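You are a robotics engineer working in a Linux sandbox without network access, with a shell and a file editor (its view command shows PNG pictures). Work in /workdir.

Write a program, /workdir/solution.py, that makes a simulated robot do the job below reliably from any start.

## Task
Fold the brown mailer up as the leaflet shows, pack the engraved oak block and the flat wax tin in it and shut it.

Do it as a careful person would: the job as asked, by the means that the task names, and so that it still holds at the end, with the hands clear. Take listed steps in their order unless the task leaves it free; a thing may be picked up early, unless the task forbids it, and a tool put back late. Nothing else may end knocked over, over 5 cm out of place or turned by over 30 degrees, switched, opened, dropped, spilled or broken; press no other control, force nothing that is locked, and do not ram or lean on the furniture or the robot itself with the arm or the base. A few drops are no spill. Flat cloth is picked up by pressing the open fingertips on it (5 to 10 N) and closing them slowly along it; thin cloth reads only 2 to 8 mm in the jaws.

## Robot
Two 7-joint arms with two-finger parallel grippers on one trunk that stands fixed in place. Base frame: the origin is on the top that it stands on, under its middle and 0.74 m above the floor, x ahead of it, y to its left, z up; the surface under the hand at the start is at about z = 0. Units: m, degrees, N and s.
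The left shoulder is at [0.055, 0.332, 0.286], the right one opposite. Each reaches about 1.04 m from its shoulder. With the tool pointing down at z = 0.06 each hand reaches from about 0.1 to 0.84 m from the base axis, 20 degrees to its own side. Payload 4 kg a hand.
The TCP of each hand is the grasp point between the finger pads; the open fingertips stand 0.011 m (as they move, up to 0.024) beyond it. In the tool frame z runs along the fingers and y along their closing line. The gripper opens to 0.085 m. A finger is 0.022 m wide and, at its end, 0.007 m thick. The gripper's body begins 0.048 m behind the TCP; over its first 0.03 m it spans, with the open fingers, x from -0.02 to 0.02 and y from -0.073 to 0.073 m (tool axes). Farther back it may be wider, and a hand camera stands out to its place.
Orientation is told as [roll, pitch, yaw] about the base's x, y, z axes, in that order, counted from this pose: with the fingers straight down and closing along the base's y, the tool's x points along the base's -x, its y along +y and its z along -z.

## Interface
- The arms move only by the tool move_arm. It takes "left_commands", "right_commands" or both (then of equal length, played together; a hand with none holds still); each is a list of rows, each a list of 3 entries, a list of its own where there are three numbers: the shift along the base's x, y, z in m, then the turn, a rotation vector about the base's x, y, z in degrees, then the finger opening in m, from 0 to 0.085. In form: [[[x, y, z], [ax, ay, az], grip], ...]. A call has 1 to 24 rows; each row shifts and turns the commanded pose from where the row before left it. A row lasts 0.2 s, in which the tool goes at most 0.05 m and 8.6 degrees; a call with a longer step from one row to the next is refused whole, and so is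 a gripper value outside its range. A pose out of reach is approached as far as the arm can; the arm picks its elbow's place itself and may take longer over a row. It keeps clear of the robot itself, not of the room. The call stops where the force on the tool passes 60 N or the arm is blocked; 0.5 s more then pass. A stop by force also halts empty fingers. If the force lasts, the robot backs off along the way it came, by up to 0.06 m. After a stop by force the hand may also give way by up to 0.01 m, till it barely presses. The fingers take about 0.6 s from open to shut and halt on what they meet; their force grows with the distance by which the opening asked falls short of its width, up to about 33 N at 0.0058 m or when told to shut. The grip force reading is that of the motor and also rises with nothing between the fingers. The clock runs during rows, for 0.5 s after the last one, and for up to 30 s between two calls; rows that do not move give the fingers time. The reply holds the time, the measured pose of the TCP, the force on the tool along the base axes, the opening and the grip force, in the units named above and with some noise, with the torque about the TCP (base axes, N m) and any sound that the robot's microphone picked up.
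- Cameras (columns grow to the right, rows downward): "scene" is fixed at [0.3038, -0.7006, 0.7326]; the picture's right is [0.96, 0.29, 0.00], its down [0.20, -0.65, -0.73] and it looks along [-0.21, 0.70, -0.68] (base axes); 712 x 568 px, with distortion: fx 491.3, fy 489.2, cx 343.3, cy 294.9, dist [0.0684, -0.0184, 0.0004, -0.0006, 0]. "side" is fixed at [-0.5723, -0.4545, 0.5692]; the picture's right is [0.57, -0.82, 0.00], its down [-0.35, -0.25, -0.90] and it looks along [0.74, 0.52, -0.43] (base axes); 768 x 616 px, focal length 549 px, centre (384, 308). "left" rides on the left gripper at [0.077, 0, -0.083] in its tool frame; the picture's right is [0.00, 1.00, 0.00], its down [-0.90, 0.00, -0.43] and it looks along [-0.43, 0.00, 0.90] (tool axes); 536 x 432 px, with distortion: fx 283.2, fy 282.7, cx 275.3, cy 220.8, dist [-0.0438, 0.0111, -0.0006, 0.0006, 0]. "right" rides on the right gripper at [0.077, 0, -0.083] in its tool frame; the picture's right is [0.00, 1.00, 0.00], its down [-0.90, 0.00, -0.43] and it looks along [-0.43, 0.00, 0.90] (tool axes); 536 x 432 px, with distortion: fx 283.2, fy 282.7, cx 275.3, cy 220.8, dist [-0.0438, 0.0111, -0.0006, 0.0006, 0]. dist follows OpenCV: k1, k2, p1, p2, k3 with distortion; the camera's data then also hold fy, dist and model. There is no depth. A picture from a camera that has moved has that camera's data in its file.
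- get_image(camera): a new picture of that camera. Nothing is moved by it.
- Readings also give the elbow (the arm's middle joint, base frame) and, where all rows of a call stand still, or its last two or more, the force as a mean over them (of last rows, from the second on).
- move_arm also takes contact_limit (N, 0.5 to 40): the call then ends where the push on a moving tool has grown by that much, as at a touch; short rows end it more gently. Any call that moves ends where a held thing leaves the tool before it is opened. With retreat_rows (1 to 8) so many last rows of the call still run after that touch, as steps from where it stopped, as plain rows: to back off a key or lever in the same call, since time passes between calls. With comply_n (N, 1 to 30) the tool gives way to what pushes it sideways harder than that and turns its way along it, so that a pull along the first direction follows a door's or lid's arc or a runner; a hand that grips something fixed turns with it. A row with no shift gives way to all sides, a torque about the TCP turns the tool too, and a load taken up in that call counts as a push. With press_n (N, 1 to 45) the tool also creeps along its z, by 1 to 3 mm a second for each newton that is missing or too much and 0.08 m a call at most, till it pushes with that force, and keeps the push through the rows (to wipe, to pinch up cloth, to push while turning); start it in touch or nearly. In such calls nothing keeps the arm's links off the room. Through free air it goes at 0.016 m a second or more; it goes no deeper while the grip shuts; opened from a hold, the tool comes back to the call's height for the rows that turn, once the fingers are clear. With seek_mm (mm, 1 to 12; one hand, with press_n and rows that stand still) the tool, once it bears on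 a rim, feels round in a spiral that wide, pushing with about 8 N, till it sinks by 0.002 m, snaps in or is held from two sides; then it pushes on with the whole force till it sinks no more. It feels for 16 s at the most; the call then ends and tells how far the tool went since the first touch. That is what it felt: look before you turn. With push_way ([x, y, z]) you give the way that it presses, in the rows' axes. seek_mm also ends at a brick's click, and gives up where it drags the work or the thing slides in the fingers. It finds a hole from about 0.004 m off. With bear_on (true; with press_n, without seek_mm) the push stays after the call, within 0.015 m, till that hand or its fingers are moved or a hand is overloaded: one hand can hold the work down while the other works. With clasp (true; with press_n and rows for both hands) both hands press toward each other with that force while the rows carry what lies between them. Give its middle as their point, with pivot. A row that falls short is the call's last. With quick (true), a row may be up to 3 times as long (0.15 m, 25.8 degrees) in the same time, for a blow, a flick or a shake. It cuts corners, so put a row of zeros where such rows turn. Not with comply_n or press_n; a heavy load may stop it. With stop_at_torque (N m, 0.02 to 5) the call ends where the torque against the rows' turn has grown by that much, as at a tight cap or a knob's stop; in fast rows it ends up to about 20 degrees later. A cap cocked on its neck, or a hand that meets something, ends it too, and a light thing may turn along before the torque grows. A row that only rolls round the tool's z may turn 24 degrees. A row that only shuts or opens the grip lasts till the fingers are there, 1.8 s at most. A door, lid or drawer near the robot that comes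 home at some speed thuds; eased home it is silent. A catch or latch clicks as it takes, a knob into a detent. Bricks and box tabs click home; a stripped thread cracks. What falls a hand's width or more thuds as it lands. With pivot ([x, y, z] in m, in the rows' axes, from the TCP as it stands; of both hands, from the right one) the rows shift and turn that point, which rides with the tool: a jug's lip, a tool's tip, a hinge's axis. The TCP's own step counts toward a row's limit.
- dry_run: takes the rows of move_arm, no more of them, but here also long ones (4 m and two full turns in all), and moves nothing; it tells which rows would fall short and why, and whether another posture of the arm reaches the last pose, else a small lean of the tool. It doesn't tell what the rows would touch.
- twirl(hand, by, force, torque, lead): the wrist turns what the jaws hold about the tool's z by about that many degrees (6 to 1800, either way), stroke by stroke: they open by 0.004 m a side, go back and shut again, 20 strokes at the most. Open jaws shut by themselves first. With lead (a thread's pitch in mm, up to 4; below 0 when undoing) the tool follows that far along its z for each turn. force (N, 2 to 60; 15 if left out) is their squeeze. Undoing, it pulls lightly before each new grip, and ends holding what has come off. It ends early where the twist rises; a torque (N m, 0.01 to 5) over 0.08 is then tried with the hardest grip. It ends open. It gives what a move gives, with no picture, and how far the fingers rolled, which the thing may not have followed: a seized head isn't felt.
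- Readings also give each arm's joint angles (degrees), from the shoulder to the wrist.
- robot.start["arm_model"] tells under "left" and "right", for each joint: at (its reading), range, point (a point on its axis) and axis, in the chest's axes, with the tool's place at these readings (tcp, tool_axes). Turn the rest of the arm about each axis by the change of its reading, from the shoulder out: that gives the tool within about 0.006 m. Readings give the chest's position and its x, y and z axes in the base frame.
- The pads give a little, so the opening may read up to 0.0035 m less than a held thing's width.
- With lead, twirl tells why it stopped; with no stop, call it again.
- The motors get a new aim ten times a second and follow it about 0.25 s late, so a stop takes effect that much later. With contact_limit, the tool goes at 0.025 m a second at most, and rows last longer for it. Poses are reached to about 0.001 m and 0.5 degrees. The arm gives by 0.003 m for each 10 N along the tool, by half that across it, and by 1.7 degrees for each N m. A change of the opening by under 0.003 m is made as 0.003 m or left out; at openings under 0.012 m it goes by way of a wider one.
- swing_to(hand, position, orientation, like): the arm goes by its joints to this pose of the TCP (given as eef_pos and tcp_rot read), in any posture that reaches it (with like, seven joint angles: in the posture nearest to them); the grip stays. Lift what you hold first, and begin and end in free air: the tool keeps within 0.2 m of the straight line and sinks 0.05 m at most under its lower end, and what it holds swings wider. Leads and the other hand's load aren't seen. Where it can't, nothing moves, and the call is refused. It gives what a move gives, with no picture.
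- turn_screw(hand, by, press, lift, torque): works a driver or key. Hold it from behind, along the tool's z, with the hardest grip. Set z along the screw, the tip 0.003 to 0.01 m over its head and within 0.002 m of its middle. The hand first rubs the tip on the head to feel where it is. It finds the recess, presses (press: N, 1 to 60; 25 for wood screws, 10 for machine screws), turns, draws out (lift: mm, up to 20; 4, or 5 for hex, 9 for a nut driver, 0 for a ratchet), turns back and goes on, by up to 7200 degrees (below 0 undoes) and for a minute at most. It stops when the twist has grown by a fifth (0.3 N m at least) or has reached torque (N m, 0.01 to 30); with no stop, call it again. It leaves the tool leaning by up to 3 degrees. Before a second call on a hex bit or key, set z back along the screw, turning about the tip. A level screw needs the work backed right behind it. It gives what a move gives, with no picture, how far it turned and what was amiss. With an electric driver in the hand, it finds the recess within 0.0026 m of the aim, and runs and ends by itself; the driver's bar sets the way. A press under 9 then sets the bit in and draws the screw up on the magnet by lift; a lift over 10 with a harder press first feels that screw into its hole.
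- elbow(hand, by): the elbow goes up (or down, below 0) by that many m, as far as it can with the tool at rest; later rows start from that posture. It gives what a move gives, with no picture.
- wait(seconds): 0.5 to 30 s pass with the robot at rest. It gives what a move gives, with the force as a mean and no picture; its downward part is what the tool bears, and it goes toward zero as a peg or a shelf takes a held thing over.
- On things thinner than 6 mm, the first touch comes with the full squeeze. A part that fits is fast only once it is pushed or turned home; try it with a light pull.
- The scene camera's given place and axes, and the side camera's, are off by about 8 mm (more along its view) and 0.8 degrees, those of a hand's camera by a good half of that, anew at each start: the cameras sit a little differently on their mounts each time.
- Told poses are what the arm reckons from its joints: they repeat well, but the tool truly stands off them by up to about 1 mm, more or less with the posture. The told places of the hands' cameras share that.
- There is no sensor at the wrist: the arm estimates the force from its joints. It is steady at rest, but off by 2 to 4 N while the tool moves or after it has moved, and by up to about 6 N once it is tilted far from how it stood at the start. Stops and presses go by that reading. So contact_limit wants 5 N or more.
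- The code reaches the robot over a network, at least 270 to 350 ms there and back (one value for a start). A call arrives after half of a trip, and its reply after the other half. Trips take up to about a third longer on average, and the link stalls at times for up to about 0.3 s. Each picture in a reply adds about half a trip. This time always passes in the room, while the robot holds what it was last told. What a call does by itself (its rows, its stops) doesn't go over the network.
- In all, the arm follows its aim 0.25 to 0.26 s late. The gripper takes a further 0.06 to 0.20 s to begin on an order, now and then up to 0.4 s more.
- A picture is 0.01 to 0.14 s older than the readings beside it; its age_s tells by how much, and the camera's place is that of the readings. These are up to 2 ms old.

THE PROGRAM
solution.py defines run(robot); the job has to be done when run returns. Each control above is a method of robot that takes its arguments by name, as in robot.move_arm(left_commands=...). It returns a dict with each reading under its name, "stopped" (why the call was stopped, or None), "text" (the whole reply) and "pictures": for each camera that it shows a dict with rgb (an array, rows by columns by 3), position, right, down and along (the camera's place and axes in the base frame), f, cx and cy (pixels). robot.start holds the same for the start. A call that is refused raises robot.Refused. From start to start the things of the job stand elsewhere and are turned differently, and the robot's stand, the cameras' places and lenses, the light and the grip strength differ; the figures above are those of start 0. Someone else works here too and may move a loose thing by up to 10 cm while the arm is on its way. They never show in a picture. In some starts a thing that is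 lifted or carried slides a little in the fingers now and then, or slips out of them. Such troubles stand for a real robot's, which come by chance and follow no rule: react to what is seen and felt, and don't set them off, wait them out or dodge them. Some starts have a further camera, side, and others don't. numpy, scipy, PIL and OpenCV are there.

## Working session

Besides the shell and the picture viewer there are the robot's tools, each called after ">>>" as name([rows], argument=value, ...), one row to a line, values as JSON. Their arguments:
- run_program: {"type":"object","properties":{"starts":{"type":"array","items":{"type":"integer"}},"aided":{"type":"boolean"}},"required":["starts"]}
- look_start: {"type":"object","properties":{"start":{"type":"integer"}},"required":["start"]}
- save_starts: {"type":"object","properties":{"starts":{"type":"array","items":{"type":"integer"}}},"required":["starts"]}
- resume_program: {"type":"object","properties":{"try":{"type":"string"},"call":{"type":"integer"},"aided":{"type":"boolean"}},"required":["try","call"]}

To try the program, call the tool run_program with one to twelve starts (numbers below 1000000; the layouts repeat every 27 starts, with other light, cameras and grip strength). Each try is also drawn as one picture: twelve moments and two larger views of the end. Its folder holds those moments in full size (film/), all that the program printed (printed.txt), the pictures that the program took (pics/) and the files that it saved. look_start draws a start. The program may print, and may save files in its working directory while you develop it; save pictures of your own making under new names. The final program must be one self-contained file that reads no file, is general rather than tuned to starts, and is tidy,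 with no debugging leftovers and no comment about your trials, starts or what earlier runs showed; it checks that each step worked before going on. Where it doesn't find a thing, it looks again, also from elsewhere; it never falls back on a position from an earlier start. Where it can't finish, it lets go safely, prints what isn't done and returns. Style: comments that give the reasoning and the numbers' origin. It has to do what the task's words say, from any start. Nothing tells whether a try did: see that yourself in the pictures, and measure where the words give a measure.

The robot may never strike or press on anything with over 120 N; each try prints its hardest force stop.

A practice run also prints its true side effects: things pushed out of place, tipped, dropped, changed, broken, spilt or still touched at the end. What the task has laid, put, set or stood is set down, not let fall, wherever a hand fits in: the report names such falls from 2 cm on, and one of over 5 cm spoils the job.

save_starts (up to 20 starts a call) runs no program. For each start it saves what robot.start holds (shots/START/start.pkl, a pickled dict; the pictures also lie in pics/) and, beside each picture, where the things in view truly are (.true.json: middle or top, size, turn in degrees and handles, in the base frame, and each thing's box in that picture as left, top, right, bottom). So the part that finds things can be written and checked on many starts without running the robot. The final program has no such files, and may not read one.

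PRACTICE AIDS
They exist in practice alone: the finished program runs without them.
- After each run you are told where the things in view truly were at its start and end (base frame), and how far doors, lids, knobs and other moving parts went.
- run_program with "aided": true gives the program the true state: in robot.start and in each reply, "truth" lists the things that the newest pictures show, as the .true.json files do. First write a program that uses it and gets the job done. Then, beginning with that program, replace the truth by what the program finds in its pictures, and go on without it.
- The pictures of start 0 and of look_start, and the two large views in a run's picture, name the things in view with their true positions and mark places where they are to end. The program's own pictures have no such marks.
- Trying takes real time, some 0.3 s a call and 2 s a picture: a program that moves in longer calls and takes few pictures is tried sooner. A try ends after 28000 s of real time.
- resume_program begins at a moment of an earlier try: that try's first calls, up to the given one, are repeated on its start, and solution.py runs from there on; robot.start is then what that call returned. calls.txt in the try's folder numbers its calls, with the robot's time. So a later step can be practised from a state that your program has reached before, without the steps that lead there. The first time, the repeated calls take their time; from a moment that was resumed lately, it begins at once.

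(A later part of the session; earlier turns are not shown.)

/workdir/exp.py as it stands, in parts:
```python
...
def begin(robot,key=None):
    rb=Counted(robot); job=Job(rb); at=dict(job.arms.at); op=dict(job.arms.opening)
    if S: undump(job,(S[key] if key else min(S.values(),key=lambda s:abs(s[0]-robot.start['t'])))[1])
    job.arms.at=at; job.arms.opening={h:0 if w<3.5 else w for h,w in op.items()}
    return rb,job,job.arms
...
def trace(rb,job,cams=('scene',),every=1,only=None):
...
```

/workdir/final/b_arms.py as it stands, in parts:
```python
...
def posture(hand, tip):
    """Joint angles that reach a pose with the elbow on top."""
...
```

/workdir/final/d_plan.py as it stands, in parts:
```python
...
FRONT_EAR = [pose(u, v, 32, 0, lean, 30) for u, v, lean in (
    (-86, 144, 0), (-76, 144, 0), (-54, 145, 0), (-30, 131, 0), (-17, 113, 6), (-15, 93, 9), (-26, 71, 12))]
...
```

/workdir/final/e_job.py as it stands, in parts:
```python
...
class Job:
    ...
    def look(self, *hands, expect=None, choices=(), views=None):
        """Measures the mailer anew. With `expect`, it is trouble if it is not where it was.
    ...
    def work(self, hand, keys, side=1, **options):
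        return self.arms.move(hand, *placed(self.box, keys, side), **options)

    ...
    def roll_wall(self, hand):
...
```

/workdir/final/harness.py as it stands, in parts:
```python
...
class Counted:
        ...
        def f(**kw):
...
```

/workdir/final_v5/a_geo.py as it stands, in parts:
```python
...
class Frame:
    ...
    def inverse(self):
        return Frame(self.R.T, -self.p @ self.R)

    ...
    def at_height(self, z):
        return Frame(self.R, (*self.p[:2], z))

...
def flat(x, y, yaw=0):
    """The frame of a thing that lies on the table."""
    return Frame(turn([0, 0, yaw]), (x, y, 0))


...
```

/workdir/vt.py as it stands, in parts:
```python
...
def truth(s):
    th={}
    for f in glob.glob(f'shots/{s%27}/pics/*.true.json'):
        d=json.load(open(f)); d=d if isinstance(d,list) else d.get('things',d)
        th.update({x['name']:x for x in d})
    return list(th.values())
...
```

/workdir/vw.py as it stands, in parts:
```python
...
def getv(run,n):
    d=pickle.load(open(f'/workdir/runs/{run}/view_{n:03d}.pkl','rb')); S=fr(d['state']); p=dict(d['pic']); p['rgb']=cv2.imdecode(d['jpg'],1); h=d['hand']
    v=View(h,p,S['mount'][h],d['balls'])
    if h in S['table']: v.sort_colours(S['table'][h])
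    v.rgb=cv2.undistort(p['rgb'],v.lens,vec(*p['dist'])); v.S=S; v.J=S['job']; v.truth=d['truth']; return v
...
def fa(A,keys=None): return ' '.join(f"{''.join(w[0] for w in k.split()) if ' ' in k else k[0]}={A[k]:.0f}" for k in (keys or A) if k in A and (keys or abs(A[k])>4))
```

```bash
cd /workdir; grep -h "feel" runs/077_*/log.txt | cut -c1-260; for s in 9 15; do echo "## $s"; sed -n '/== 4 /,$p' runs/077_start$s/log.txt | grep -v ">carry\|>pinch" | cut -c1-175 | head -48; done
```

```text
  feel [[-5.0, -1.0], [-8.0, -2.0], [-11.0, -2.0], [-13.0, -3.0], [-15.0, -3.0]] holder [ 3.2  2.4 31.8] (3.6,0.5,0.1)
  feel [[-4.0, -0.0], [-6.0, -0.0], [-7.0, 0.0], [-10.0, 0.0], [-13.0, 0.0], [-16.0, 1.0]] holder [-0.1  2.5 26.8] (2.4,-1.1,0.2)
  feel [[-2.0, -1.0], [-3.0, -2.0], [-1.0, -3.0], [-2.0, -4.0], [-5.0, -6.0], [-8.0, -6.0], [-8.0, -4.0], [-10.0, -5.0], [-11.0, -6.0]] holder [ 0.1  3.2 19.5] (-1.6,-1.2,-0.2)
  feel [[-2.0, -1.0], [-1.0, -1.0], [-1.0, 0.0], [-3.0, -0.0], [-7.0, -1.0], [-8.0, -2.0], [-9.0, -0.0], [-10.0, -1.0], [-12.0, -2.0]] holder [ 2.1  2.3 21. ] (-1.6,-1.0,-0.0)
  feel [[-3.0, -2.0], [-2.0, -2.0], [-3.0, -2.0], [-5.0, -3.0], [-8.0, -4.0], [-9.0, -5.0], [-8.0, -5.0], [-10.0, -5.0], [-10.0, -3.0]] holder [ 1.4  1.7 18.8] (-1.3,-1.0,0.2)
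  feel [[-3.0, -1.0], [-2.0, 0.0], [-2.0, -0.0], [-5.0, -1.0], [-8.0, -2.0], [-8.0, -2.0], [-10.0, -3.0], [-11.0, -2.0], [-13.0, -4.0]] holder [ 1.   1.7 17.9] (-1.2,-0.7,0.1)
  feel [[-3.0, -1.0], [-5.0, -1.0], [-6.0, -0.0], [-7.0, -2.0], [-9.0, -3.0], [-11.0, -3.0], [-11.0, -4.0], [-11.0, -4.0], [-12.0, -3.0]] holder [-0.1  1.7 18.7] (-1.4,-1.4,0.2)
  feel [[-2.0, -0.0], [-3.0, 1.0], [-2.0, -1.0], [-5.0, -2.0], [-7.0, -2.0], [-8.0, -3.0], [-9.0, -4.0], [-10.0, -4.0], [-9.0, -6.0]] holder [ 3.   1.  17.3] (-1.2,-1.6,0.3)
  feel [[-1.0, -0.0], [-3.0, 0.0], [-6.0, -0.0], [-10.0, -2.0], [-11.0, -2.0], [-9.0, -0.0], [-12.0, -2.0], [-13.0, -1.0], [-16.0, -2.0]] holder [ 5.7 -2.5 20.7] (8.7,1.3,-0.2)
  feel [[-1.0, 1.0], [-2.0, -2.0], [-4.0, -2.0], [-8.0, -3.0], [-10.0, -4.0], [-11.0, -4.0], [-12.0, -4.0], [-12.0, -5.0], [-14.0, -4.0]] holder [ 5.5 -2.5 21.8] (0.7,1.3,-0.1)
  feel [[-1.0, 0.0], [-3.0, -0.0], [-5.0, -1.0], [-9.0, -2.0], [-9.0, -2.0], [-9.0, -2.0], [-11.0, -1.0], [-10.0, -1.0], [-12.0, -0.0]] holder [ 4.5 -1.5 19. ] (1.1,0.9,0.3)
  feel [[-1.0, -2.0], [-2.0, -2.0], [-5.0, -3.0], [-8.0, -4.0], [-9.0, -3.0], [-10.0, -3.0], [-11.0, -4.0], [-12.0, -4.0], [-13.0, -4.0]] holder [ 4.3 -3.9 18.8] (1.1,1.1,-0.3)
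  feel [[-2.0, 1.0], [-2.0, 1.0], [-6.0, -1.0], [-9.0, -2.0], [-9.0, -2.0], [-7.0, -2.0], [-11.0, -2.0], [-12.0, -2.0], [-11.0, -2.0]] holder [ 3.1 -2.3 19.9] (1.1,1.0,0.3)
  feel [[-2.0, 2.0], [-1.0, -0.0], [-0.0, -0.0], [-2.0, 0.0], [-5.0, 0.0], [-8.0, 1.0], [-10.0, 1.0], [-13.0, 1.0], [-15.0, 1.0]] holder [ 0.4  0.1 30.3] (6.1,0.7,-0.1)
## 9
== 4 crease the back wall call 130 t 364.0
 look l 0s  c132 t368 (149.8,130.5,27.0) front=89 back=72 lid=0 | err(-0.3,-2.7,-0.0) true tuck=17
   call 139 force {'left': array([19.3,  6.2, 27.3]), 'right': array([-12.5,  -9.1,   0.7])}
   call 141 force {'left': array([18.5,  2.9, 34.8]), 'right': array([-12.5,  -9.3,   1.1])}
 look l 1s [back=76 lid=-22|back=86 lid=-40] c151 t421 (150.6,128.8,27.0) front=89 back=76 lid=-22 | err(-0.6,-4.2,-0.0) true back=86 lid=-40 rbe=-44 lbe=-44
== 5 fold in the left ears call 151 t 420.9
 look rl 0s  c162 t449 (203.5,-52.4,0.0) front=76 back=73 lid=-24 | err(-1.7,-2.9,0.0) true back=83 front=76 tuck=13
 look l 0s  c169 t468 (205.0,-54.0,-0.0) front=89 back=78 lid=-24 | err(-0.4,-2.2,-0.0) true front=90
   call 172 move_arm: stopped in row 6 (left hand): the force on the tool passed its limit at 68 N (the readings are from after the  []
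!! trouble at call 172 
 look  1s [front=78|front=90] [back=72|back=83] [lid=-18|lid=-41] c183 t504 (205.3,-53.7,0.5) front=78 back=72 lid=-18 | err(-1.2,-1.8,0.5) true 
 look rl 0s  c187 t512 (204.4,-53.8,0.4) front=75 back=71 lid=-19 | err(-1.6,-2.1,0.4) true front=76 lfe=-18
 look l 0s  c194 t531 (205.0,-54.0,0.0) front=88 back=76 lid=-19 | err(-0.4,-1.6,0.0) true front=90
   call 197 move_arm: stopped in row 6 (left hand): the force on the tool passed its limit at 67 N (the readings are from after the  []
!! trouble at call 197 
 look  1s [front=78|front=90] [back=72|back=83] [lid=-18|lid=-41] c209 t569 (205.5,-54.4,0.2) front=78 back=72 lid=-18 | err(-0.5,-1.5,0.2) true 
 look rl 0s  c213 t578 (204.9,-54.7,0.1) front=75 back=71 lid=-19 | err(-1.4,-2.0,0.1) true front=76
 look l 0s  c220 t596 (205.0,-53.4,-0.0) front=88 back=75 lid=-19 | err(0.2,-1.4,-0.0) true front=90
   call 223 move_arm: stopped in row 6 (left hand): the force on the tool passed its limit at 66 N (the readings are from after the  []
!! trouble at call 223 
 look  1s [front=78|front=90] [back=72|back=83] [lid=-18|lid=-41] c234 t633 (205.0,-53.7,0.5) front=78 back=72 lid=-18 | err(-1.0,-1.8,0.5) true 
 look rl 0s  c238 t642 (204.0,-54.2,0.4) front=75 back=71 lid=-19 | err(-1.7,-2.5,0.4) true front=76
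 look l 0s  c245 t660 (205.0,-52.1,0.0) front=89 back=76 lid=-19 | err(-0.2,-0.5,0.0) true front=90
   call 248 move_arm: stopped in row 6 (left hand): the force on the tool passed its limit at 65 N (the readings are from after the  []
!! trouble at call 248 
 look  1s [front=78|front=90] [back=72|back=83] [lid=-18|lid=-41] c259 t697 (205.7,-53.3,0.5) front=78 back=72 lid=-18 | err(-0.8,-1.4,0.5) true lbe=-41
 look rl 1s  c263 t706 (205.0,-53.6,0.4) front=75 back=71 lid=-19 | err(-1.5,-1.9,0.4) true front=76
 look l 0s  c270 t724 (205.0,-53.3,0.0) front=88 back=76 lid=-19 | err(-0.4,-1.5,0.0) true front=90
 look l 0s [lfe=85|lfe=84] [lbe=85|lbe=84] c284 t772 (232.0,-66.8,0.0) front=89 back=81 lid=-19 | err(-0.6,-1.8,0.0) true lbe=84 lfe=84
== 6 fold in the right ears call 284 t 771.8
 look lr 0s  c294 t792 (232.1,-66.3,-0.0) front=76 back=78 lid=-20 | err(-0.5,-1.3,-0.0) true front=76
 look r 0s  c301 t813 (205.0,54.9,0.0) front=89 back=78 lid=-21 | err(-0.6,-0.3,0.0) true rbe=-38 front=90
 look r 0s [rfe=85|rfe=84] [rbe=85|rbe=81] c315 t862 (232.0,64.0,0.0) front=89 back=78 lid=-24 | err(-0.2,-2.2,0.0) true back=79 rbe=81 rfe=84
== 7 roll the right wall over call 315 t 862.5
 look r 0s  c320 t872 (232.0,66.7,0.0) front=89 back=80 lid=-26 | err(-0.4,-2.1,0.0) true 
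!! trouble at call 351 
 look  2s [front=78|front=90] [back=78|back=81] [lid=-30|lid=-40] c362 t969 (230.7,67.0,-0.3) front=78 back=78 lid=-30 | err(-1.3,-1.9,-0.3) true ri=72 rt=34
 look lr 2s  c366 t980 (230.5,67.5,-0.4) front=77 back=80 lid=-31 | err(-1.7,-1.5,-0.4) true back=84 front=76 ro=51
 look r 1s  c373 t999 (232.0,66.0,0.0) front=90 back=80 lid=-31 | err(0.8,-2.2,0.0) true front=90 rfe=87
!! trouble at call 373 
 look  1s [front=78|front=90] [back=78|back=83] [lid=-30|lid=-41] c382 t1025 (230.9,65.8,-0.3) front=78 back=78 lid=-30 | err(-1.1,-2.1,-0.3) true 
 look lr 1s  c386 t1036 (231.0,66.0,-0.3) front=77 back=80 lid=-32 | err(-1.2,-2.0,-0.3) true front=76 rfe=84
 look r 1s  c393 t1054 (232.0,66.0,0.0) front=90 back=80 lid=-32 | err(0.4,-2.0,0.0) true front=90 rfe=87
!! trouble at call 393 
 look  1s [front=78|front=90] [back=78|back=83] [lid=-30|lid=-41] c402 t1081 (230.7,65.6,-0.5) front=78 back=78 lid=-30 | err(-1.3,-2.3,-0.5) true 
 look lr 1s  c406 t1091 (230.1,65.9,-0.6) front=77 back=79 lid=-32 | err(-1.5,-2.1,-0.6) true front=76 rfe=84
 look r 1s  c413 t1110 (232.0,66.0,0.0) front=90 back=79 lid=-32 | err(0.4,-1.6,0.0) true front=90 rfe=87
!! trouble at call 413 
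## 15
== 4 crease the back wall call 115 t 321.9
 look l 0s  c117 t326 (149.9,130.1,27.0) front=90 back=72 lid=7 | err(-0.0,-2.1,0.0) true tuck=18
   call 121 force {'left': array([26.7, 11.8, 21.9]), 'right': array([-14.2, -10. ,   3.7])}
   call 123 force {'left': array([26.7, 11.5, 28.1]), 'right': array([-14.5,  -9.9,   3.7])}
   call 124 force {'left': array([24.3,  9.1, 23.4]), 'right': array([-14.6, -10. ,   3.8])}
   call 125 force {'left': array([24.8,  9.1, 36.2]), 'right': array([-14.5, -10. ,   3.8])}
   call 126 force {'left': array([21.9,  7.2, 24.2]), 'right': array([-14.5, -10. ,   3.8])}
 look l 1s [back=64 lid=-10|back=83 lid=-40] c135 t377 (149.7,130.5,27.0) front=91 back=64 lid=-10 | err(-0.7,-1.3,0.0) true lbe=-44 back=83 rbe=-44 lid=-40
!! trouble at call 135 
 look  0s [front=78|front=90] [back=66|back=83] [lid=-12|lid=-40] c142 t395 (149.5,132.7,27.1) front=78 back=66 lid=-12 | err(-0.7,-0.0,0.1) true tuck=14
 look rl 0s  c146 t405 (150.9,130.3,26.9) front=75 back=66 lid=-12 | err(-0.4,-2.9,-0.1) true front=75
 look l 0s  c151 t417 (149.6,130.8,27.0) front=91 back=66 lid=-13 | err(-1.5,-2.1,0.0) true front=90
   call 160 force {'left': array([17. ,  6.4, 32.6]), 'right': array([-6. , -5.1,  8.5])}
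   call 161 force {'left': array([17.2,  6.6, 33.3]), 'right': array([-6.9, -5.2,  8.4])}
   call 162 force {'left': array([17.9,  6.7, 29.7]), 'right': array([-8.3, -6.7,  4.5])}
   call 163 force {'left': array([18.8,  6.5, 30.5]), 'right': array([-6.1, -5.7,  2.8])}
   call 164 force {'left': array([17. ,  6.7, 34.3]), 'right': array([-5.2, -4.6, 10.2])}
 look l 1s [back=72 lid=-18|back=85 lid=-40] c170 t468 (149.4,131.2,27.0) front=90 back=72 lid=-18 | err(-0.5,-1.8,0.0) true 
== 5 fold in the left ears call 170 t 468.0
 look rl 0s  c181 t496 (205.4,-53.1,-0.2) front=76 back=72 lid=-19 | err(0.2,-1.1,-0.2) true front=75
 look l 0s  c188 t514 (205.0,-55.9,-0.0) front=90 back=77 lid=-20 | err(-0.6,-2.9,-0.0) true front=90
 look l 0s [lfe=85|lfe=85] [lbe=85|lbe=85] c202 t564 (232.0,-66.0,-0.0) front=90 back=81 lid=-20 | err(-0.2,-3.2,-0.0) true lfe=85 lbe=85
== 6 fold in the right ears call 202 t 563.9
 look lr 0s  c212 t584 (233.5,-65.6,-0.3) front=77 back=78 lid=-22 | err(1.3,-2.8,-0.3) true front=75
 look r 0s  c219 t604 (205.0,56.7,0.0) front=89 back=78 lid=-24 | err(-0.2,-0.7,0.0) true front=90 rbe=-38
 look r 0s [rfe=85|rfe=83] [rbe=85|rbe=81] c233 t651 (232.0,66.6,0.0) front=89 back=76 lid=-26 | err(0.2,-0.6,0.0) true rfe=83 back=77 rbe=81
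== 7 roll the right wall over call 233 t 651.0
 look r 0s  c238 t660 (232.0,65.1,0.0) front=89 back=77 lid=-29 | err(0.2,-0.9,0.0) true 
   call 247 move_arm: stopped in row 1 (right hand): the held thing left the tool; the commanded pose is now the measured one []
   call 250 move_arm: stopped in row 13 (right hand): the force on the tool changed by as much as was asked; the commanded pose now  []
   call 251 force {'left': array([ 0.2, -1.7,  0.4]), 'right': array([-2. , -4.1, 40.6])}
   call 254 move_arm: stopped in row 11 (right hand): the force on the tool changed by as much as was asked; the commanded pose now  []
   call 255 force {'left': array([ 0.1, -1.3,  0.8]), 'right': array([-3.7, -2.6, 45.5])}
   call 258 move_arm: stopped in row 12 (right hand): the force on the tool changed by as much as was asked; the commanded pose now  []
   call 259 force {'left': array([ 1.2, -1. , -1.1]), 'right': array([-4.5, -3.3, 47. ])}
   call 262 move_arm: stopped in row 12 (right hand): the force on the tool changed by as much as was asked; the commanded pose now  []
   call 263 force {'left': array([ 1.5, -3.2, -0.6]), 'right': array([-4.8, -2.5, 43.3])}
!! trouble at call 270 
 look  2s [front=78|front=90] [back=78|back=79] [lid=-30|lid=-41] c281 t752 (232.0,63.8,-0.7) front=78 back=78 lid=-30 | err(-0.5,-1.6,-0.7) true ri=66 rt=43
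 look lr 3s  c285 t763 (233.3,62.6,-0.9) front=76 back=81 lid=-30 | err(0.9,-2.8,-0.9) true front=76 back=83 ro=50
 look r 1s  c292 t783 (232.0,66.0,0.0) front=90 back=81 lid=-30 | err(-0.5,-1.5,0.0) true front=90 rfe=87
!! trouble at call 292 
 look  1s [front=78|front=90] [back=78|back=82] [lid=-30|lid=-41] c301 t810 (232.7,65.7,-0.6) front=78 back=78 lid=-30 | err(-0.3,-2.2,-0.6) true 
 look lr 1s  c305 t820 (233.6,65.0,-0.9) front=77 back=81 lid=-30 | err(1.0,-2.6,-0.9) true front=76 rfe=83
 look r 1s  c312 t838 (232.0,66.0,0.0) front=90 back=81 lid=-30 | err(-0.2,-2.6,0.0) true front=90 rfe=87
!! trouble at call 312 
 look  2s [front=78|front=90] [back=78|back=82] [lid=-30|lid=-41] c321 t865 (232.3,67.0,-0.3) front=78 back=78 lid=-30 | err(-0.7,-1.4,-0.3) true 
 look lr 3s  c325 t876 (233.6,65.7,-0.7) front=76 back=81 lid=-30 | err(0.8,-2.5,-0.7) true front=76 rfe=83
```

```bash
cd /workdir; cat exp.py; cat x1.py | head -50; sed -n 167,176p runs/077_start9/calls.txt; grep -B2 -A6 '!!' runs/077_start3/log.txt | head -24 | cut -c1-150; ls runs/077_start9/pics | sed -n 20,40p | tr '\n' ' '
```

```text
"""exp.py file.py [run:viewcall]: builds solution.py from the parts + an experiment's run(); S = state saved at that view"""
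import sys,pickle,zlib,base64,glob,ast
src='\n\n'.join(open(f'/workdir/final/{f}.py').read() for f in('a_geo','b_arms','c_eyes','d_plan','e_job','dbg'))+'\nRESUME={};LAST=NSTEPS=99;MAXTROUBLE=0\n'+open('/workdir/final/harness.py').read()
S={}
for a in sys.argv[2:]:
    r,k=a.split(':'); d=sorted(glob.glob(f'/workdir/runs/{r}*'))[0]; S[a]=pickle.load(open(f'{d}/state_{k}.pkl','rb'))
src+=f"\nS=pickle.loads(zlib.decompress(base64.b64decode({base64.b64encode(zlib.compress(pickle.dumps(S))).decode()!r})))\n"+'''
def begin(robot,key=None):
    rb=Counted(robot); job=Job(rb); at=dict(job.arms.at); op=dict(job.arms.opening)
    if S: undump(job,(S[key] if key else min(S.values(),key=lambda s:abs(s[0]-robot.start['t'])))[1])
    job.arms.at=at; job.arms.opening={h:0 if w<3.5 else w for h,w in op.items()}
    return rb,job,job.arms
def tr(rb,tag='',cam='scene'):
    rb.get_image(camera=cam); print('TRUE',tag,rb.truth.M and fm(rb.truth.M),fa(rb.truth.new)); return rb.truth.M
def trace(rb,job,cams=('scene',),every=1,only=None):
    a=job.arms; play=a.play; n=[0]
    def play2(plan,step=35,**o):
        N=len(next(iter(plan.values()))); ok=True
        for i in range(0,N,every):
            ok=play({h:k[i:i+every] for h,k in plan.items()},step,**o); n[0]+=1; new={}
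            rep=a.reply
            for c in cams: r=rb.get_image(camera=c); new.update(rb.truth.new); cv2.imwrite(f'k{n[0]:02d}_{c}.png',np.uint8(r['pictures'][c]['rgb'])[...,::-1])
            M=rb.truth.M or job.box
            LOG(n[0],f'c{rb.n}',*[f"{h[0]}{np.round(M.inverse()(a.measured(h).p)).astype(int)} F{np.round(M.R.T@vec(*rep[h+'_force'])).astype(int)} g{a.width(h):.0f}" for h in SIDE if a.at[h].p[2]<270],fm(M),fa(new,[k for k in sorted(new) if abs(new[k])>2 and (not only or any(x in k for x in only))] or ['-']))
            if not ok: break
        return ok
    a.play=play2
'''+open(sys.argv[1]).read()
ast.parse(src); open('/workdir/solution.py','w').write(src)
def run(robot):
    rb,job,a=begin(robot)
    trace(rb,job,('scene',),only=('lid','tuck','front','wing'))
    try: job.tuck_in()
    except Trouble as e: print(e)
167 465.2 s swing_to
168 467.5 s swing_to
169 467.9 s get_image
170 469.9 s move_arm
171 473.3 s swing_to
172 475.2 s move_arm
173 479.7 s move_arm
174 481.1 s move_arm
175 485.6 s move_arm
176 488.5 s swing_to
 look r 0s  c61 t185 (195.8,-143.4,-161.1)  | err(0.7,1.3,-0.1) true 
  feel [[-1.0, 1.0], [-2.0, -2.0], [-4.0, -2.0], [-8.0, -3.0], [-10.0, -4.0], [-11.0, -4.0], [-12.0, -4.0], [-12.0, -5.0], [-14.0, -4.0]] holder [ 5.5
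!! trouble at call 72 
   call 76 move_arm: None []
 look  1s  c78 t210 (183.0,-148.2,-161.3)  | err(-0.8,0.8,-0.3) true 
 look lr 0s  c87 t244 (182.9,-146.9,-160.8)  | err(-1.2,-0.5,0.2) true 
   call 89 move_arm: stopped in row 4 (left hand): the force on the tool changed by as much as was asked; the commanded pose now li []
 look r 0s  c93 t257 (181.3,-149.4,-160.7)  | err(1.1,0.9,0.3) true 
  feel [[-1.0, 0.0], [-3.0, -0.0], [-5.0, -1.0], [-9.0, -2.0], [-9.0, -2.0], [-9.0, -2.0], [-11.0, -1.0], [-10.0, -1.0], [-12.0, -0.0]] holder [ 4.5 -
!! trouble at call 104 
   call 108 move_arm: None []
 look  1s  c110 t282 (170.3,-154.3,-160.5)  | err(-3.0,0.8,-0.5) true 
 look lr 0s  c119 t323 (168.4,-153.7,-160.4)  | err(-1.4,-0.4,-0.4) true 
   call 121 move_arm: stopped in row 4 (left hand): the force on the tool changed by as much as was asked; the commanded pose now li []
 look r 0s  c125 t336 (166.6,-156.4,-160.3)  | err(1.1,1.1,-0.3) true 
  feel [[-1.0, -2.0], [-2.0, -2.0], [-5.0, -3.0], [-8.0, -4.0], [-9.0, -3.0], [-10.0, -3.0], [-11.0, -4.0], [-12.0, -4.0], [-13.0, -4.0]] holder [ 4.3
!! trouble at call 136 
   call 140 move_arm: None []
 look  1s  c142 t361 (154.8,-161.6,-159.9)  | err(-2.5,0.5,0.1) true 
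 look lr 0s  c151 t402 (153.2,-160.5,-159.8)  | err(-1.5,-1.1,0.2) true 
   call 153 move_arm: stopped in row 4 (left hand): the force on the tool changed by as much as was asked; the commanded pose now li []
 look r 0s  c157 t414 (151.5,-163.3,-159.7)  | err(1.1,1.0,0.3) true 
  feel [[-2.0, 1.0], [-2.0, 1.0], [-6.0, -1.0], [-9.0, -2.0], [-9.0, -2.0], [-7.0, -2.0], [-11.0, -2.0], [-12.0, -2.0], [-11.0, -2.0]] holder [ 3.1 -2
!! trouble at call 168 
018_right.png 024_left.json 024_left.png 025_right.json 025_right.png 033_left.json 033_left.png 055_left.json 055_left.png 056_right.json 056_right.png 064_right.json 064_right.png 095_left.json 095_left.png 096_right.json 096_right.png 099_right.json 099_right.png 100_left.json 100_left.png 
```

```bash
cd /workdir; cat > x1.py <<'E'
def run(robot):
    rb,job,a=begin(robot); job.box=flat(205,-54,0)
    print(a.reply['left_joint angles'],a.reply['left_elbow'],posture('left',a.at['left']),job.box.inverse()(a.at['left'].p))
    trace(rb,job,('left','scene'),only=('ear','front'))
    try: job.work('left',[FRONT_EAR[0].at_height(z) for z in(72,60,45,32)]+FRONT_EAR[1:3],step=15,contact_limit=20)
    except Trouble as e: print(e)
    print(a.reply['text'][:900])
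E
python3 exp.py x1.py 077_start9:5
```

```text
(no output)
```

>>> resume_program(try="077_start9", call=171, aided=true)

```text
start 9: the program ran to its end; ended at 481 s after 9 calls; force stops 0; side effects: sample mailer front is still touched; sample mailer left front ear is still touched; picture: runs/078_start9/film.png
truly, at the start (base frame, m): brown mailer middle [0.169, 0.159, 0.002], turned -77.0 degrees; engraved oak block middle [0.145, 0.552, 0.01], turned 86.0 degrees; brown mailer inside top [0.173, 0.16, 0.003], turned -77.0 degrees; flat wax tin middle [0.121, -0.228, 0.01], turned 85.0 degrees; brown mailer right lid wing middle [0.38, 0.087, 0.002], turned to 0.0 degrees (shut 90.0, open 0.0); brown mailer right back ear middle [0.289, 0.056, 0.002], turned to 0.0 degrees (shut 90.0, open 0.0); brown mailer lid middle [0.353, 0.201, 0.002], turned to -0.0 degrees (shut 90.0, open 0.0); brown mailer back wall middle [0.262, 0.181, 0.002], turned to -0.0 degrees (shut 90.0, open 0.0); brown mailer right outer wall middle [0.2, 0.026, 0.002], turned to 0.0 degrees (shut 90.0, open 0.0); brown mailer right wall top middle [0.208, -0.01, 0.002], turned to 0.0 degrees (shut 90.0, open 0.0); brown mailer tuck flap middle [0.44, 0.221, 0.002], turned to -0.0 degrees (shut 90.0, open 0.0); brown mailer right inner wall middle [0.216, -0.046, 0.002], turned to 0.0 degrees (shut 90.0, open 0.0); mailer leaflet middle [0.441, -0.226, 0.133], turned -96.0 degrees; brown mailer left lid wing middle [0.327, 0.316, 0.002], turned to 0.0 degrees (shut 90.0, open 0.0); brown mailer right front ear middle [0.106, 0.014, 0.002], turned to -0.0 degrees (shut 90.0, open 0.0); brown mailer left back ear middle [0.232, 0.304, 0.002], turned to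 0.0 degrees (shut 90.0, open 0.0)
truly, at the end (base frame, m): brown mailer middle [0.205, -0.052, 0.002], turned -90.0 degrees; engraved oak block middle [0.145, 0.552, 0.01], turned 86.0 degrees; brown mailer inside top [0.209, -0.052, 0.003], turned -90.0 degrees; flat wax tin middle [0.275, 0.484, 0.01], turned 79.0 degrees; brown mailer front wall middle [0.143, -0.052, 0.035], turned to 89.1 degrees (shut 90.0, open 0.0); brown mailer left front ear middle [0.133, 0.073, 0.034], turned to -21.1 degrees (shut 90.0, open 0.0); brown mailer right front ear middle [0.144, -0.18, 0.034], turned to -0.1 degrees (shut 90.0, open 0.0); brown mailer right outer wall middle [0.206, -0.189, 0.002], turned to 0.0 degrees (shut 90.0, open 0.0); brown mailer left outer wall middle [0.205, 0.085, 0.002], turned to 0.5 degrees (shut 90.0, open 0.0); brown mailer left wall top middle [0.205, 0.122, 0.002], turned to 0.0 degrees (shut 90.0, open 0.0); brown mailer left inner wall middle [0.204, 0.158, 0.002], turned to -0.0 degrees (shut 90.0, open 0.0); brown mailer back wall middle [0.271, -0.052, 0.035], turned to 82.6 degrees (shut 90.0, open 0.0); brown mailer right wall top middle [0.206, -0.226, 0.002], turned to 0.0 degrees (shut 90.0, open 0.0); brown mailer right back ear middle [0.291, -0.171, 0.031], turned to -44.2 degrees (shut 90.0, open 0.0); brown mailer right inner wall middle [0.206, -0.262, 0.002], turned to -0.0 degrees (shut 90.0, open 0.0); brown mailer left back ear middle [0.289, 0.068, 0.031], turned to -43.7 degrees (shut 90.0, open 0.0)
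truly, parts that move: brown mailer right lid wing turns from 90 (shut) to 0 (open) degrees: 0 at the start, 0 to 0 on the way, 0 at the end; brown mailer right back ear turns from 90 (shut) to 0 (open) degrees: 0 at the start, -77.9 to 0.1 on the way, -44.2 at the end; brown mailer lid turns from 90 (shut) to 0 (open) degrees: -0 at the start, -87.3 to 104.6 on the way, -41 at the end; brown mailer back wall turns from 90 (shut) to 0 (open) degrees: -0 at the start, -0.7 to 161.9 on the way, 82.6 at the end; brown mailer right outer wall turns from 90 (shut) to 0 (open) degrees: 0 at the start, -0.9 to 0.6 on the way, 0 at the end; brown mailer right wall top turns from 90 (shut) to 0 (open) degrees: 0 at the start, 0 to 0.1 on the way, 0 at the end; brown mailer tuck flap turns from 90 (shut) to 0 (open) degrees: -0 at the start, -0 to 21.1 on the way, 12.9 at the end; brown mailer right inner wall turns from 90 (shut) to 0 (open) degrees: 0 at the start, 0 to 0 on the way, -0 at the end
[75.0, 12.6, -1.2, 137.9, 0.6, 29.6, -106.5] [0.0891, 0.2428, 0.697] [  76.3   12.6    0.   137.8   -0.    29.6 -106.1] [-86.4 144.4  89.8]
t: 480.1
left_eef_pos: [0.119, 0.0893, 0.081]
left_tcp_rot: [0.3, 0.1, -149.8]
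left_force: [-2.4, -2.0, 4.9]
left_moment: [0.43, -0.47, -0.13]
left_grip_width: 0.0
left_grip_force: 16.3
left_joint angles: [75.9, 18.7, -0.4, 140.5, 0.9, 20.5, -107.3]
left_elbow: [0.0981, 0.2001, 0.6839]
right_eef_pos: [0.1436, -0.0991, 0.0296]
right_tcp_rot: [-0.5, -0.1, 90.2]
right_force: [0.2, -1.2, -0.8]
right_moment: [-0.02, -0.08, -0.03]
right_grip_width: 0.0027
right_grip_force: 16.1
right_joint angles: [71.8, 29.6, 2.0, 143.9, -5.6, 6.3, -154.3]
right_elbow: [0.1301, -0.1341, 0.6509]
left joints allow a turn about the tool's z of: [360.0, -140.0]
chest position: [-0.0001, -0.0001, 0.2858]
chest axes: [[1.0, 0.0, 0.0], [0.0, 1.0, 0.0], [0.0, 0.0, 1.0]]
stopped in row 1 (left hand): the force on the tool changed by as much as was asked; the commanded pose now lies on the row's line, as far along as t
```

```bash
cd /workdir; cat runs/078_start9/log.txt | cut -c1-200; python3 - <<'E'
import cv2,numpy as np
d='runs/078_start9/'
a=[cv2.imread(d+f'k0{i}_left.png') for i in(1,3)]
cv2.imwrite('v/a.png',np.hstack(a))
E
```

```text
1 c3 l[-86 142  72] F[-1  0  2] g0 r[-62 -47   6] F[ 0 -1  1] g3 (205.4,-52.0,0.0) front=90 lbe=-44 lfe=-22 rbe=-44
2 c6 l[-86 142  60] F[-3 -1  1] g0 r[-62 -47   6] F[ 0 -1  1] g3 (205.4,-52.0,0.0) front=90 lbe=-44 lfe=-22 rbe=-44
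   call 7 move_arm: stopped in row 1 (left hand): the force on the tool changed by as much as was asked; the commanded pose now li []
3 c9 l[-86 141  57] F[-2 -2  5] g0 r[-62 -47   6] F[ 0 -1 -1] g3 (205.4,-52.0,0.0) front=89 lbe=-44 lfe=-21 rbe=-44
```

View /workdir/v/a.png

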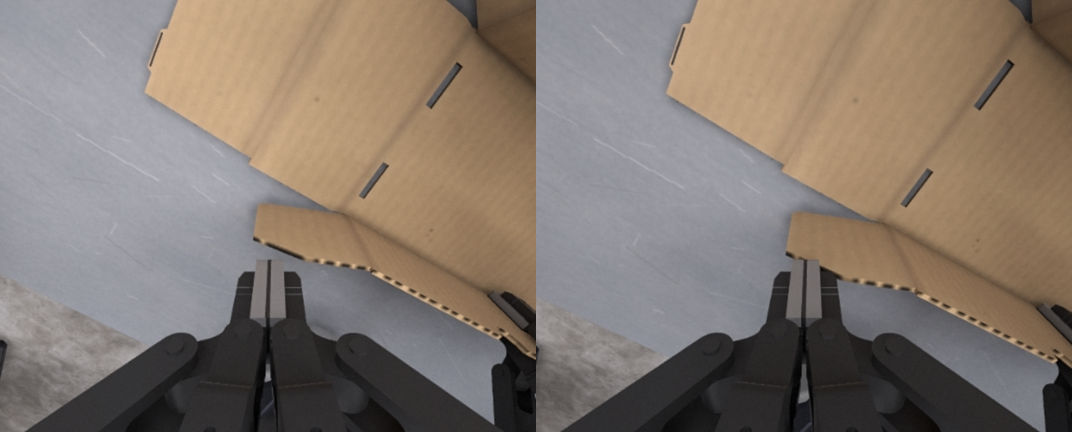

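```bash
cd /workdir; grep -o "fe=-[0-9]*" runs/07[4-7]_*/log.txt | sort | uniq -c; sed -n '1,/== 4 /p' runs/077_start9/log.txt | cut -c1-150 | tail -22; python3 - <<'E'
from vw import *
ims=[]
for n in (85,86,95,129,151):
    try: v=getv('077_start9',n)
    except Exception as e: continue
    print(n,v.hand,fa(v.truth[1]))
import glob
print(sorted(int(f[-7:-4]) for f in glob.glob('runs/077_start9/view*'))[:40])
E
```

```text
      1 runs/077_start9/log.txt:fe=-18
      1 runs/077_start9/log.txt:fe=-22
   call 29 move_arm: stopped in row 8 (left hand): the force on the tool changed by as much as was asked; the commanded pose now li []
== 2 raise the front wall call 35 t 110.7
 look lr 0s  c39 t121 (168.6,158.0,13.2)  | err(-0.6,-1.0,0.2) true 
   call 41 move_arm: stopped in row 4 (left hand): the force on the tool changed by as much as was asked; the commanded pose now li []
 look r 0s  c45 t140 (168.0,159.7,12.9)  | err(-0.9,0.7,-0.1) true 
  feel [[-2.0, 2.0], [-1.0, -0.0], [-0.0, -0.0], [-2.0, 0.0], [-5.0, 0.0], [-8.0, 1.0], [-10.0, 1.0], [-13.0, 1.0], [-15.0, 1.0]] holder [ 0.4  0.1 30
   call 59 force {'left': array([ 4.1,  0.9, 32.1]), 'right': array([-3.8, -1.9, -1.4])}
 look  0s [front=80|front=-0] c71 t203 (171.6,153.2,14.2) front=80 | err(-1.1,-2.6,0.2) true lfe=-22
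== 3 raise the back wall call 71 t 203.3
 >pinch c71 right [-61.4  25.    5. ] -90
 look rl 0s  c75 t212 (171.3,152.7,14.3) front=76 | err(-1.8,-2.9,0.3) true front=77
 >carry c78 (150.0,130.0,27.0)
 look  0s  c86 t236 (148.3,128.6,26.7) front=79 | err(-2.5,-2.6,-0.3) true 
 >pinch c86 right [-61.4  25.    5. ] 90
 look rl 0s  c91 t248 (148.6,128.5,26.7) front=79 | err(-2.1,-2.8,-0.3) true 
 >carry c94 (150.0,130.0,27.0)
 >lift_lid c95
 look l 0s  c98 t274 (150.7,128.7,27.0) front=90 | err(-0.1,-3.9,0.0) true front=90
   call 100 move_arm: stopped in row 5 (left hand): the force on the tool changed by as much as was asked; the commanded pose now li []
   call 118 move_arm: stopped in row 3 (right hand): the held thing left the tool; the commanded pose is now the measured one []
 look l 1s [back=72 lid=0|back=74 lid=1] c130 t364 (222.0,-46.3,-0.0) front=90 back=72 lid=0 | err(-0.4,-3.3,-0.0) true back=74
== 4 crease the back wall call 130 t 364.0
85 left f=77 lfe=-22
86 right f=77 lfe=-22
151 left b=86 l=-40 rbe=-44 lbe=-44 f=89 lfe=-22 t=17
[4, 5, 8, 9, 12, 13, 16, 17, 22, 38, 39, 45, 70, 71, 74, 75, 85, 86, 90, 91, 98, 109, 130, 132, 151, 161, 162, 169, 182, 183, 186, 187, 194, 208, 209, 212, 213, 220, 233, 234]
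```

```bash
cd /workdir; cat > x1.py <<'E'
def run(robot):
    rb,job,a=begin(robot); job.box=flat(232,66,0)
    job.hold_for=lambda *x:None; job.side_look=lambda h,*c:job.look(h)
    trace(rb,job,('left','scene'),only=('right','back'))
    try: job.roll_wall('right')
    except Trouble as e: print(e)
E
python3 exp.py x1.py 077_start9:7 077_start15:7; sed -n 316,335p runs/077_start9/calls.txt | tr '\n' ';'
```

```text
316 865.9 s move_arm;317 868.2 s swing_to;318 869.3 s swing_to;319 871.5 s swing_to;320 872.0 s get_image;321 874.0 s move_arm;322 880.8 s swing_to;323 882.4 s move_arm;324 884.1 s move_arm;325 886.0 s move_arm;326 887.7 s move_arm;327 893.7 s move_arm;328 895.7 s move_arm;329 896.7 s move_arm;330 898.4 s move_arm;331 902.9 s move_arm;332 904.0 s move_arm;333 905.5 s move_arm;334 907.1 s move_arm;335 911.6 s move_arm;
```

>>> resume_program(try="077_start9", call=319, aided=true)

```text
start 9: the program ran to its end; ended at 950 s after 80 calls; force stops 4, the hardest at 68 N; side effects: sample mailer front is still touched; picture: runs/079_start9/film.png
truly, at the start (base frame, m): brown mailer middle [0.169, 0.159, 0.002], turned -77.0 degrees; engraved oak block middle [0.145, 0.552, 0.01], turned 86.0 degrees; brown mailer inside top [0.173, 0.16, 0.003], turned -77.0 degrees; flat wax tin middle [0.121, -0.228, 0.01], turned 85.0 degrees; brown mailer right lid wing middle [0.38, 0.087, 0.002], turned to 0.0 degrees (shut 90.0, open 0.0); brown mailer right back ear middle [0.289, 0.056, 0.002], turned to 0.0 degrees (shut 90.0, open 0.0); brown mailer lid middle [0.353, 0.201, 0.002], turned to -0.0 degrees (shut 90.0, open 0.0); brown mailer back wall middle [0.262, 0.181, 0.002], turned to -0.0 degrees (shut 90.0, open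 0.0); brown mailer right outer wall middle [0.2, 0.026, 0.002], turned to 0.0 degrees (shut 90.0, open 0.0); brown mailer right wall top middle [0.208, -0.01, 0.002], turned to 0.0 degrees (shut 90.0, open 0.0); brown mailer tuck flap middle [0.44, 0.221, 0.002], turned to -0.0 degrees (shut 90.0, open 0.0); brown mailer right inner wall middle [0.216, -0.046, 0.002], turned to 0.0 degrees (shut 90.0, open 0.0); mailer leaflet middle [0.441, -0.226, 0.133], turned -96.0 degrees; brown mailer left lid wing middle [0.327, 0.316, 0.002], turned to 0.0 degrees (shut 90.0, open 0.0); brown mailer right front ear middle [0.106, 0.014, 0.002], turned to -0.0 degrees (shut 90.0, open 0.0); brown mailer left back ear middle [0.232, 0.304, 0.002], turned to 0.0 degrees (shut 90.0, open 0.0)
truly, at the end (base frame, m): brown mailer middle [0.232, 0.069, 0.002], turned -90.0 degrees; engraved oak block middle [0.145, 0.552, 0.01], turned 86.0 degrees; brown mailer inside top [0.236, 0.069, 0.003], turned -90.0 degrees; flat wax tin middle [0.275, 0.484, 0.01], turned 79.0 degrees; brown mailer front wall middle [0.17, 0.069, 0.035], turned to 89.9 degrees (shut 90.0, open 0.0); brown mailer left front ear middle [0.197, 0.171, 0.034], turned to 84.2 degrees (shut 90.0, open 0.0); brown mailer right wall top middle [0.232, -0.031, 0.069], turned to 81.8 degrees (shut 90.0, open 0.0); brown mailer right lid wing middle [0.337, -0.048, 0.114], turned to -0.0 degrees (shut 90.0, open 0.0); brown mailer left back ear middle [0.267, 0.172, 0.035], turned to 83.3 degrees (shut 90.0, open 0.0); brown mailer left outer wall middle [0.231, 0.206, 0.002], turned to 0.7 degrees (shut 90.0, open 0.0); brown mailer right inner wall middle [0.232, -0.027, 0.037], turned to 97.6 degrees (shut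 90.0, open 0.0); brown mailer right outer wall middle [0.232, -0.035, 0.035], turned to 89.6 degrees (shut 90.0, open 0.0); brown mailer right back ear middle [0.267, -0.031, 0.035], turned to 89.5 degrees (shut 90.0, open 0.0); brown mailer right front ear middle [0.198, -0.031, 0.034], turned to 89.6 degrees (shut 90.0, open 0.0); brown mailer back wall middle [0.295, 0.069, 0.035], turned to 87.8 degrees (shut 90.0, open 0.0); brown mailer left wall top middle [0.231, 0.243, 0.002], turned to 0.0 degrees (shut 90.0, open 0.0)
truly, parts that move: brown mailer right lid wing turns from 90 (shut) to 0 (open) degrees: 0 at the start, 0 to 0 on the way, -0 at the end; brown mailer right back ear turns from 90 (shut) to 0 (open) degrees: 0 at the start, -44.2 to 142 on the way, 89.5 at the end; brown mailer lid turns from 90 (shut) to 0 (open) degrees: -0 at the start, -41.5 to -0 on the way, -39.7 at the end; brown mailer back wall turns from 90 (shut) to 0 (open) degrees: -0 at the start, -0 to 87.8 on the way, 87.8 at the end; brown mailer right outer wall turns from 90 (shut) to 0 (open) degrees: 0 at the start, 0 to 90.4 on the way, 89.6 at the end; brown mailer right wall top turns from 90 (shut) to 0 (open) degrees: 0 at the start, 0 to 91.5 on the way, 81.8 at the end; brown mailer tuck flap turns from 90 (shut) to 0 (open) degrees: -0 at the start, -0 to 13.1 on the way, 13.1 at the end; brown mailer right inner wall turns from 90 (shut) to 0 (open) degrees: 0 at the start, 0 to 109.4 on the way, 97.6 at the end
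```

>>> resume_program(try="077_start15", call=237, aided=true)

```text
start 15: the program ran to its end; ended at 737 s after 80 calls; force stops 0; side effects: sample mailer front is still touched; picture: runs/080_start15/film.png
truly, at the start (base frame, m): brown mailer middle [0.207, -0.083, 0.002], turned 102.0 degrees; engraved oak block middle [0.185, -0.56, 0.01], turned -154.0 degrees; brown mailer inside top [0.204, -0.084, 0.003], turned 102.0 degrees; flat wax tin middle [0.036, 0.155, 0.01], turned 46.0 degrees; brown mailer front wall middle [0.3, -0.064, 0.002], turned to 0.0 degrees (shut 90.0, open 0.0); brown mailer right front ear middle [0.273, 0.06, 0.002], turned to -0.0 degrees (shut 90.0, open 0.0); brown mailer left front ear middle [0.325, -0.189, 0.002], turned to -0.0 degrees (shut 90.0, open 0.0); brown mailer right outer wall middle [0.18, 0.051, 0.002], turned to 0.0 degrees (shut 90.0, open 0.0); brown mailer left outer wall middle [0.235, -0.218, 0.002], turned to 0.0 degrees (shut 90.0, open 0.0); brown mailer right wall top middle [0.172, 0.087, 0.002], turned to 0.0 degrees (shut 90.0, open 0.0); brown mailer left wall top middle [0.243, -0.254, 0.002], turned to 0.0 degrees (shut 90.0, open 0.0); brown mailer right inner wall middle [0.165, 0.122, 0.002], turned to 0.0 degrees (shut 90.0, open 0.0); brown mailer back wall middle [0.114, -0.103, 0.002], turned to -0.0 degrees (shut 90.0, open 0.0); brown mailer left inner wall middle [0.25, -0.289, 0.002], turned to 0.0 degrees (shut 90.0, open 0.0); brown mailer right back ear middle [0.09, 0.022, 0.002], turned to 0.0 degrees (shut 90.0, open 0.0); brown mailer left back ear middle [0.142, -0.227, 0.002], turned to 0.0 degrees (shut 90.0, open 0.0)
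truly, at the end (base frame, m): brown mailer middle [0.231, 0.066, 0.002], turned -90.0 degrees; engraved oak block middle [0.185, -0.56, 0.01], turned -154.0 degrees; brown mailer inside top [0.235, 0.066, 0.003], turned -90.0 degrees; flat wax tin middle [0.021, -0.58, 0.01], turned 47.0 degrees; brown mailer front wall middle [0.17, 0.066, 0.035], turned to 90.1 degrees (shut 90.0, open 0.0); brown mailer left front ear middle [0.197, 0.169, 0.034], turned to 84.5 degrees (shut 90.0, open 0.0); brown mailer right wall top middle [0.231, -0.034, 0.069], turned to 81.8 degrees (shut 90.0, open 0.0); brown mailer right lid wing middle [0.336, -0.05, 0.113], turned to 0.0 degrees (shut 90.0, open 0.0); brown mailer left back ear middle [0.266, 0.169, 0.035], turned to 84.6 degrees (shut 90.0, open 0.0); brown mailer left outer wall middle [0.231, 0.203, 0.002], turned to 0.6 degrees (shut 90.0, open 0.0); brown mailer right inner wall middle [0.231, -0.03, 0.037], turned to 97.6 degrees (shut 90.0, open 0.0); brown mailer right outer wall middle [0.231, -0.037, 0.036], turned to 89.6 degrees (shut 90.0, open 0.0); brown mailer right back ear middle [0.266, -0.034, 0.035], turned to 89.5 degrees (shut 90.0, open 0.0); brown mailer right front ear middle [0.198, -0.034, 0.034], turned to 89.5 degrees (shut 90.0, open 0.0); brown mailer back wall middle [0.294, 0.067, 0.035], turned to 87.9 degrees (shut 90.0, open 0.0); brown mailer left wall top middle [0.231, 0.24, 0.002], turned to 0.0 degrees (shut 90.0, open 0.0)
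truly, parts that move: brown mailer front wall turns from 90 (shut) to 0 (open) degrees: 0 at the start, 0 to 132.6 on the way, 90.1 at the end; brown mailer right front ear turns from 90 (shut) to 0 (open) degrees: -0 at the start, -0 to 144 on the way, 89.5 at the end; brown mailer left front ear turns from 90 (shut) to 0 (open) degrees: -0 at the start, -0.1 to 146.6 on the way, 84.5 at the end; brown mailer right outer wall turns from 90 (shut) to 0 (open) degrees: 0 at the start, -1.2 to 90.4 on the way, 89.6 at the end; brown mailer left outer wall turns from 90 (shut) to 0 (open) degrees: 0 at the start, 0 to 0.8 on the way, 0.6 at the end; brown mailer right wall top turns from 90 (shut) to 0 (open) degrees: 0 at the start, 0 to 94.3 on the way, 81.8 at the end; brown mailer left wall top turns from 90 (shut) to 0 (open) degrees: 0 at the start, -0.1 to 0 on the way, 0 at the end; brown mailer right inner wall turns from 90 (shut) to 0 (open) degrees: 0 at the start, 0 to 110.3 on the way, 97.6 at the end
```

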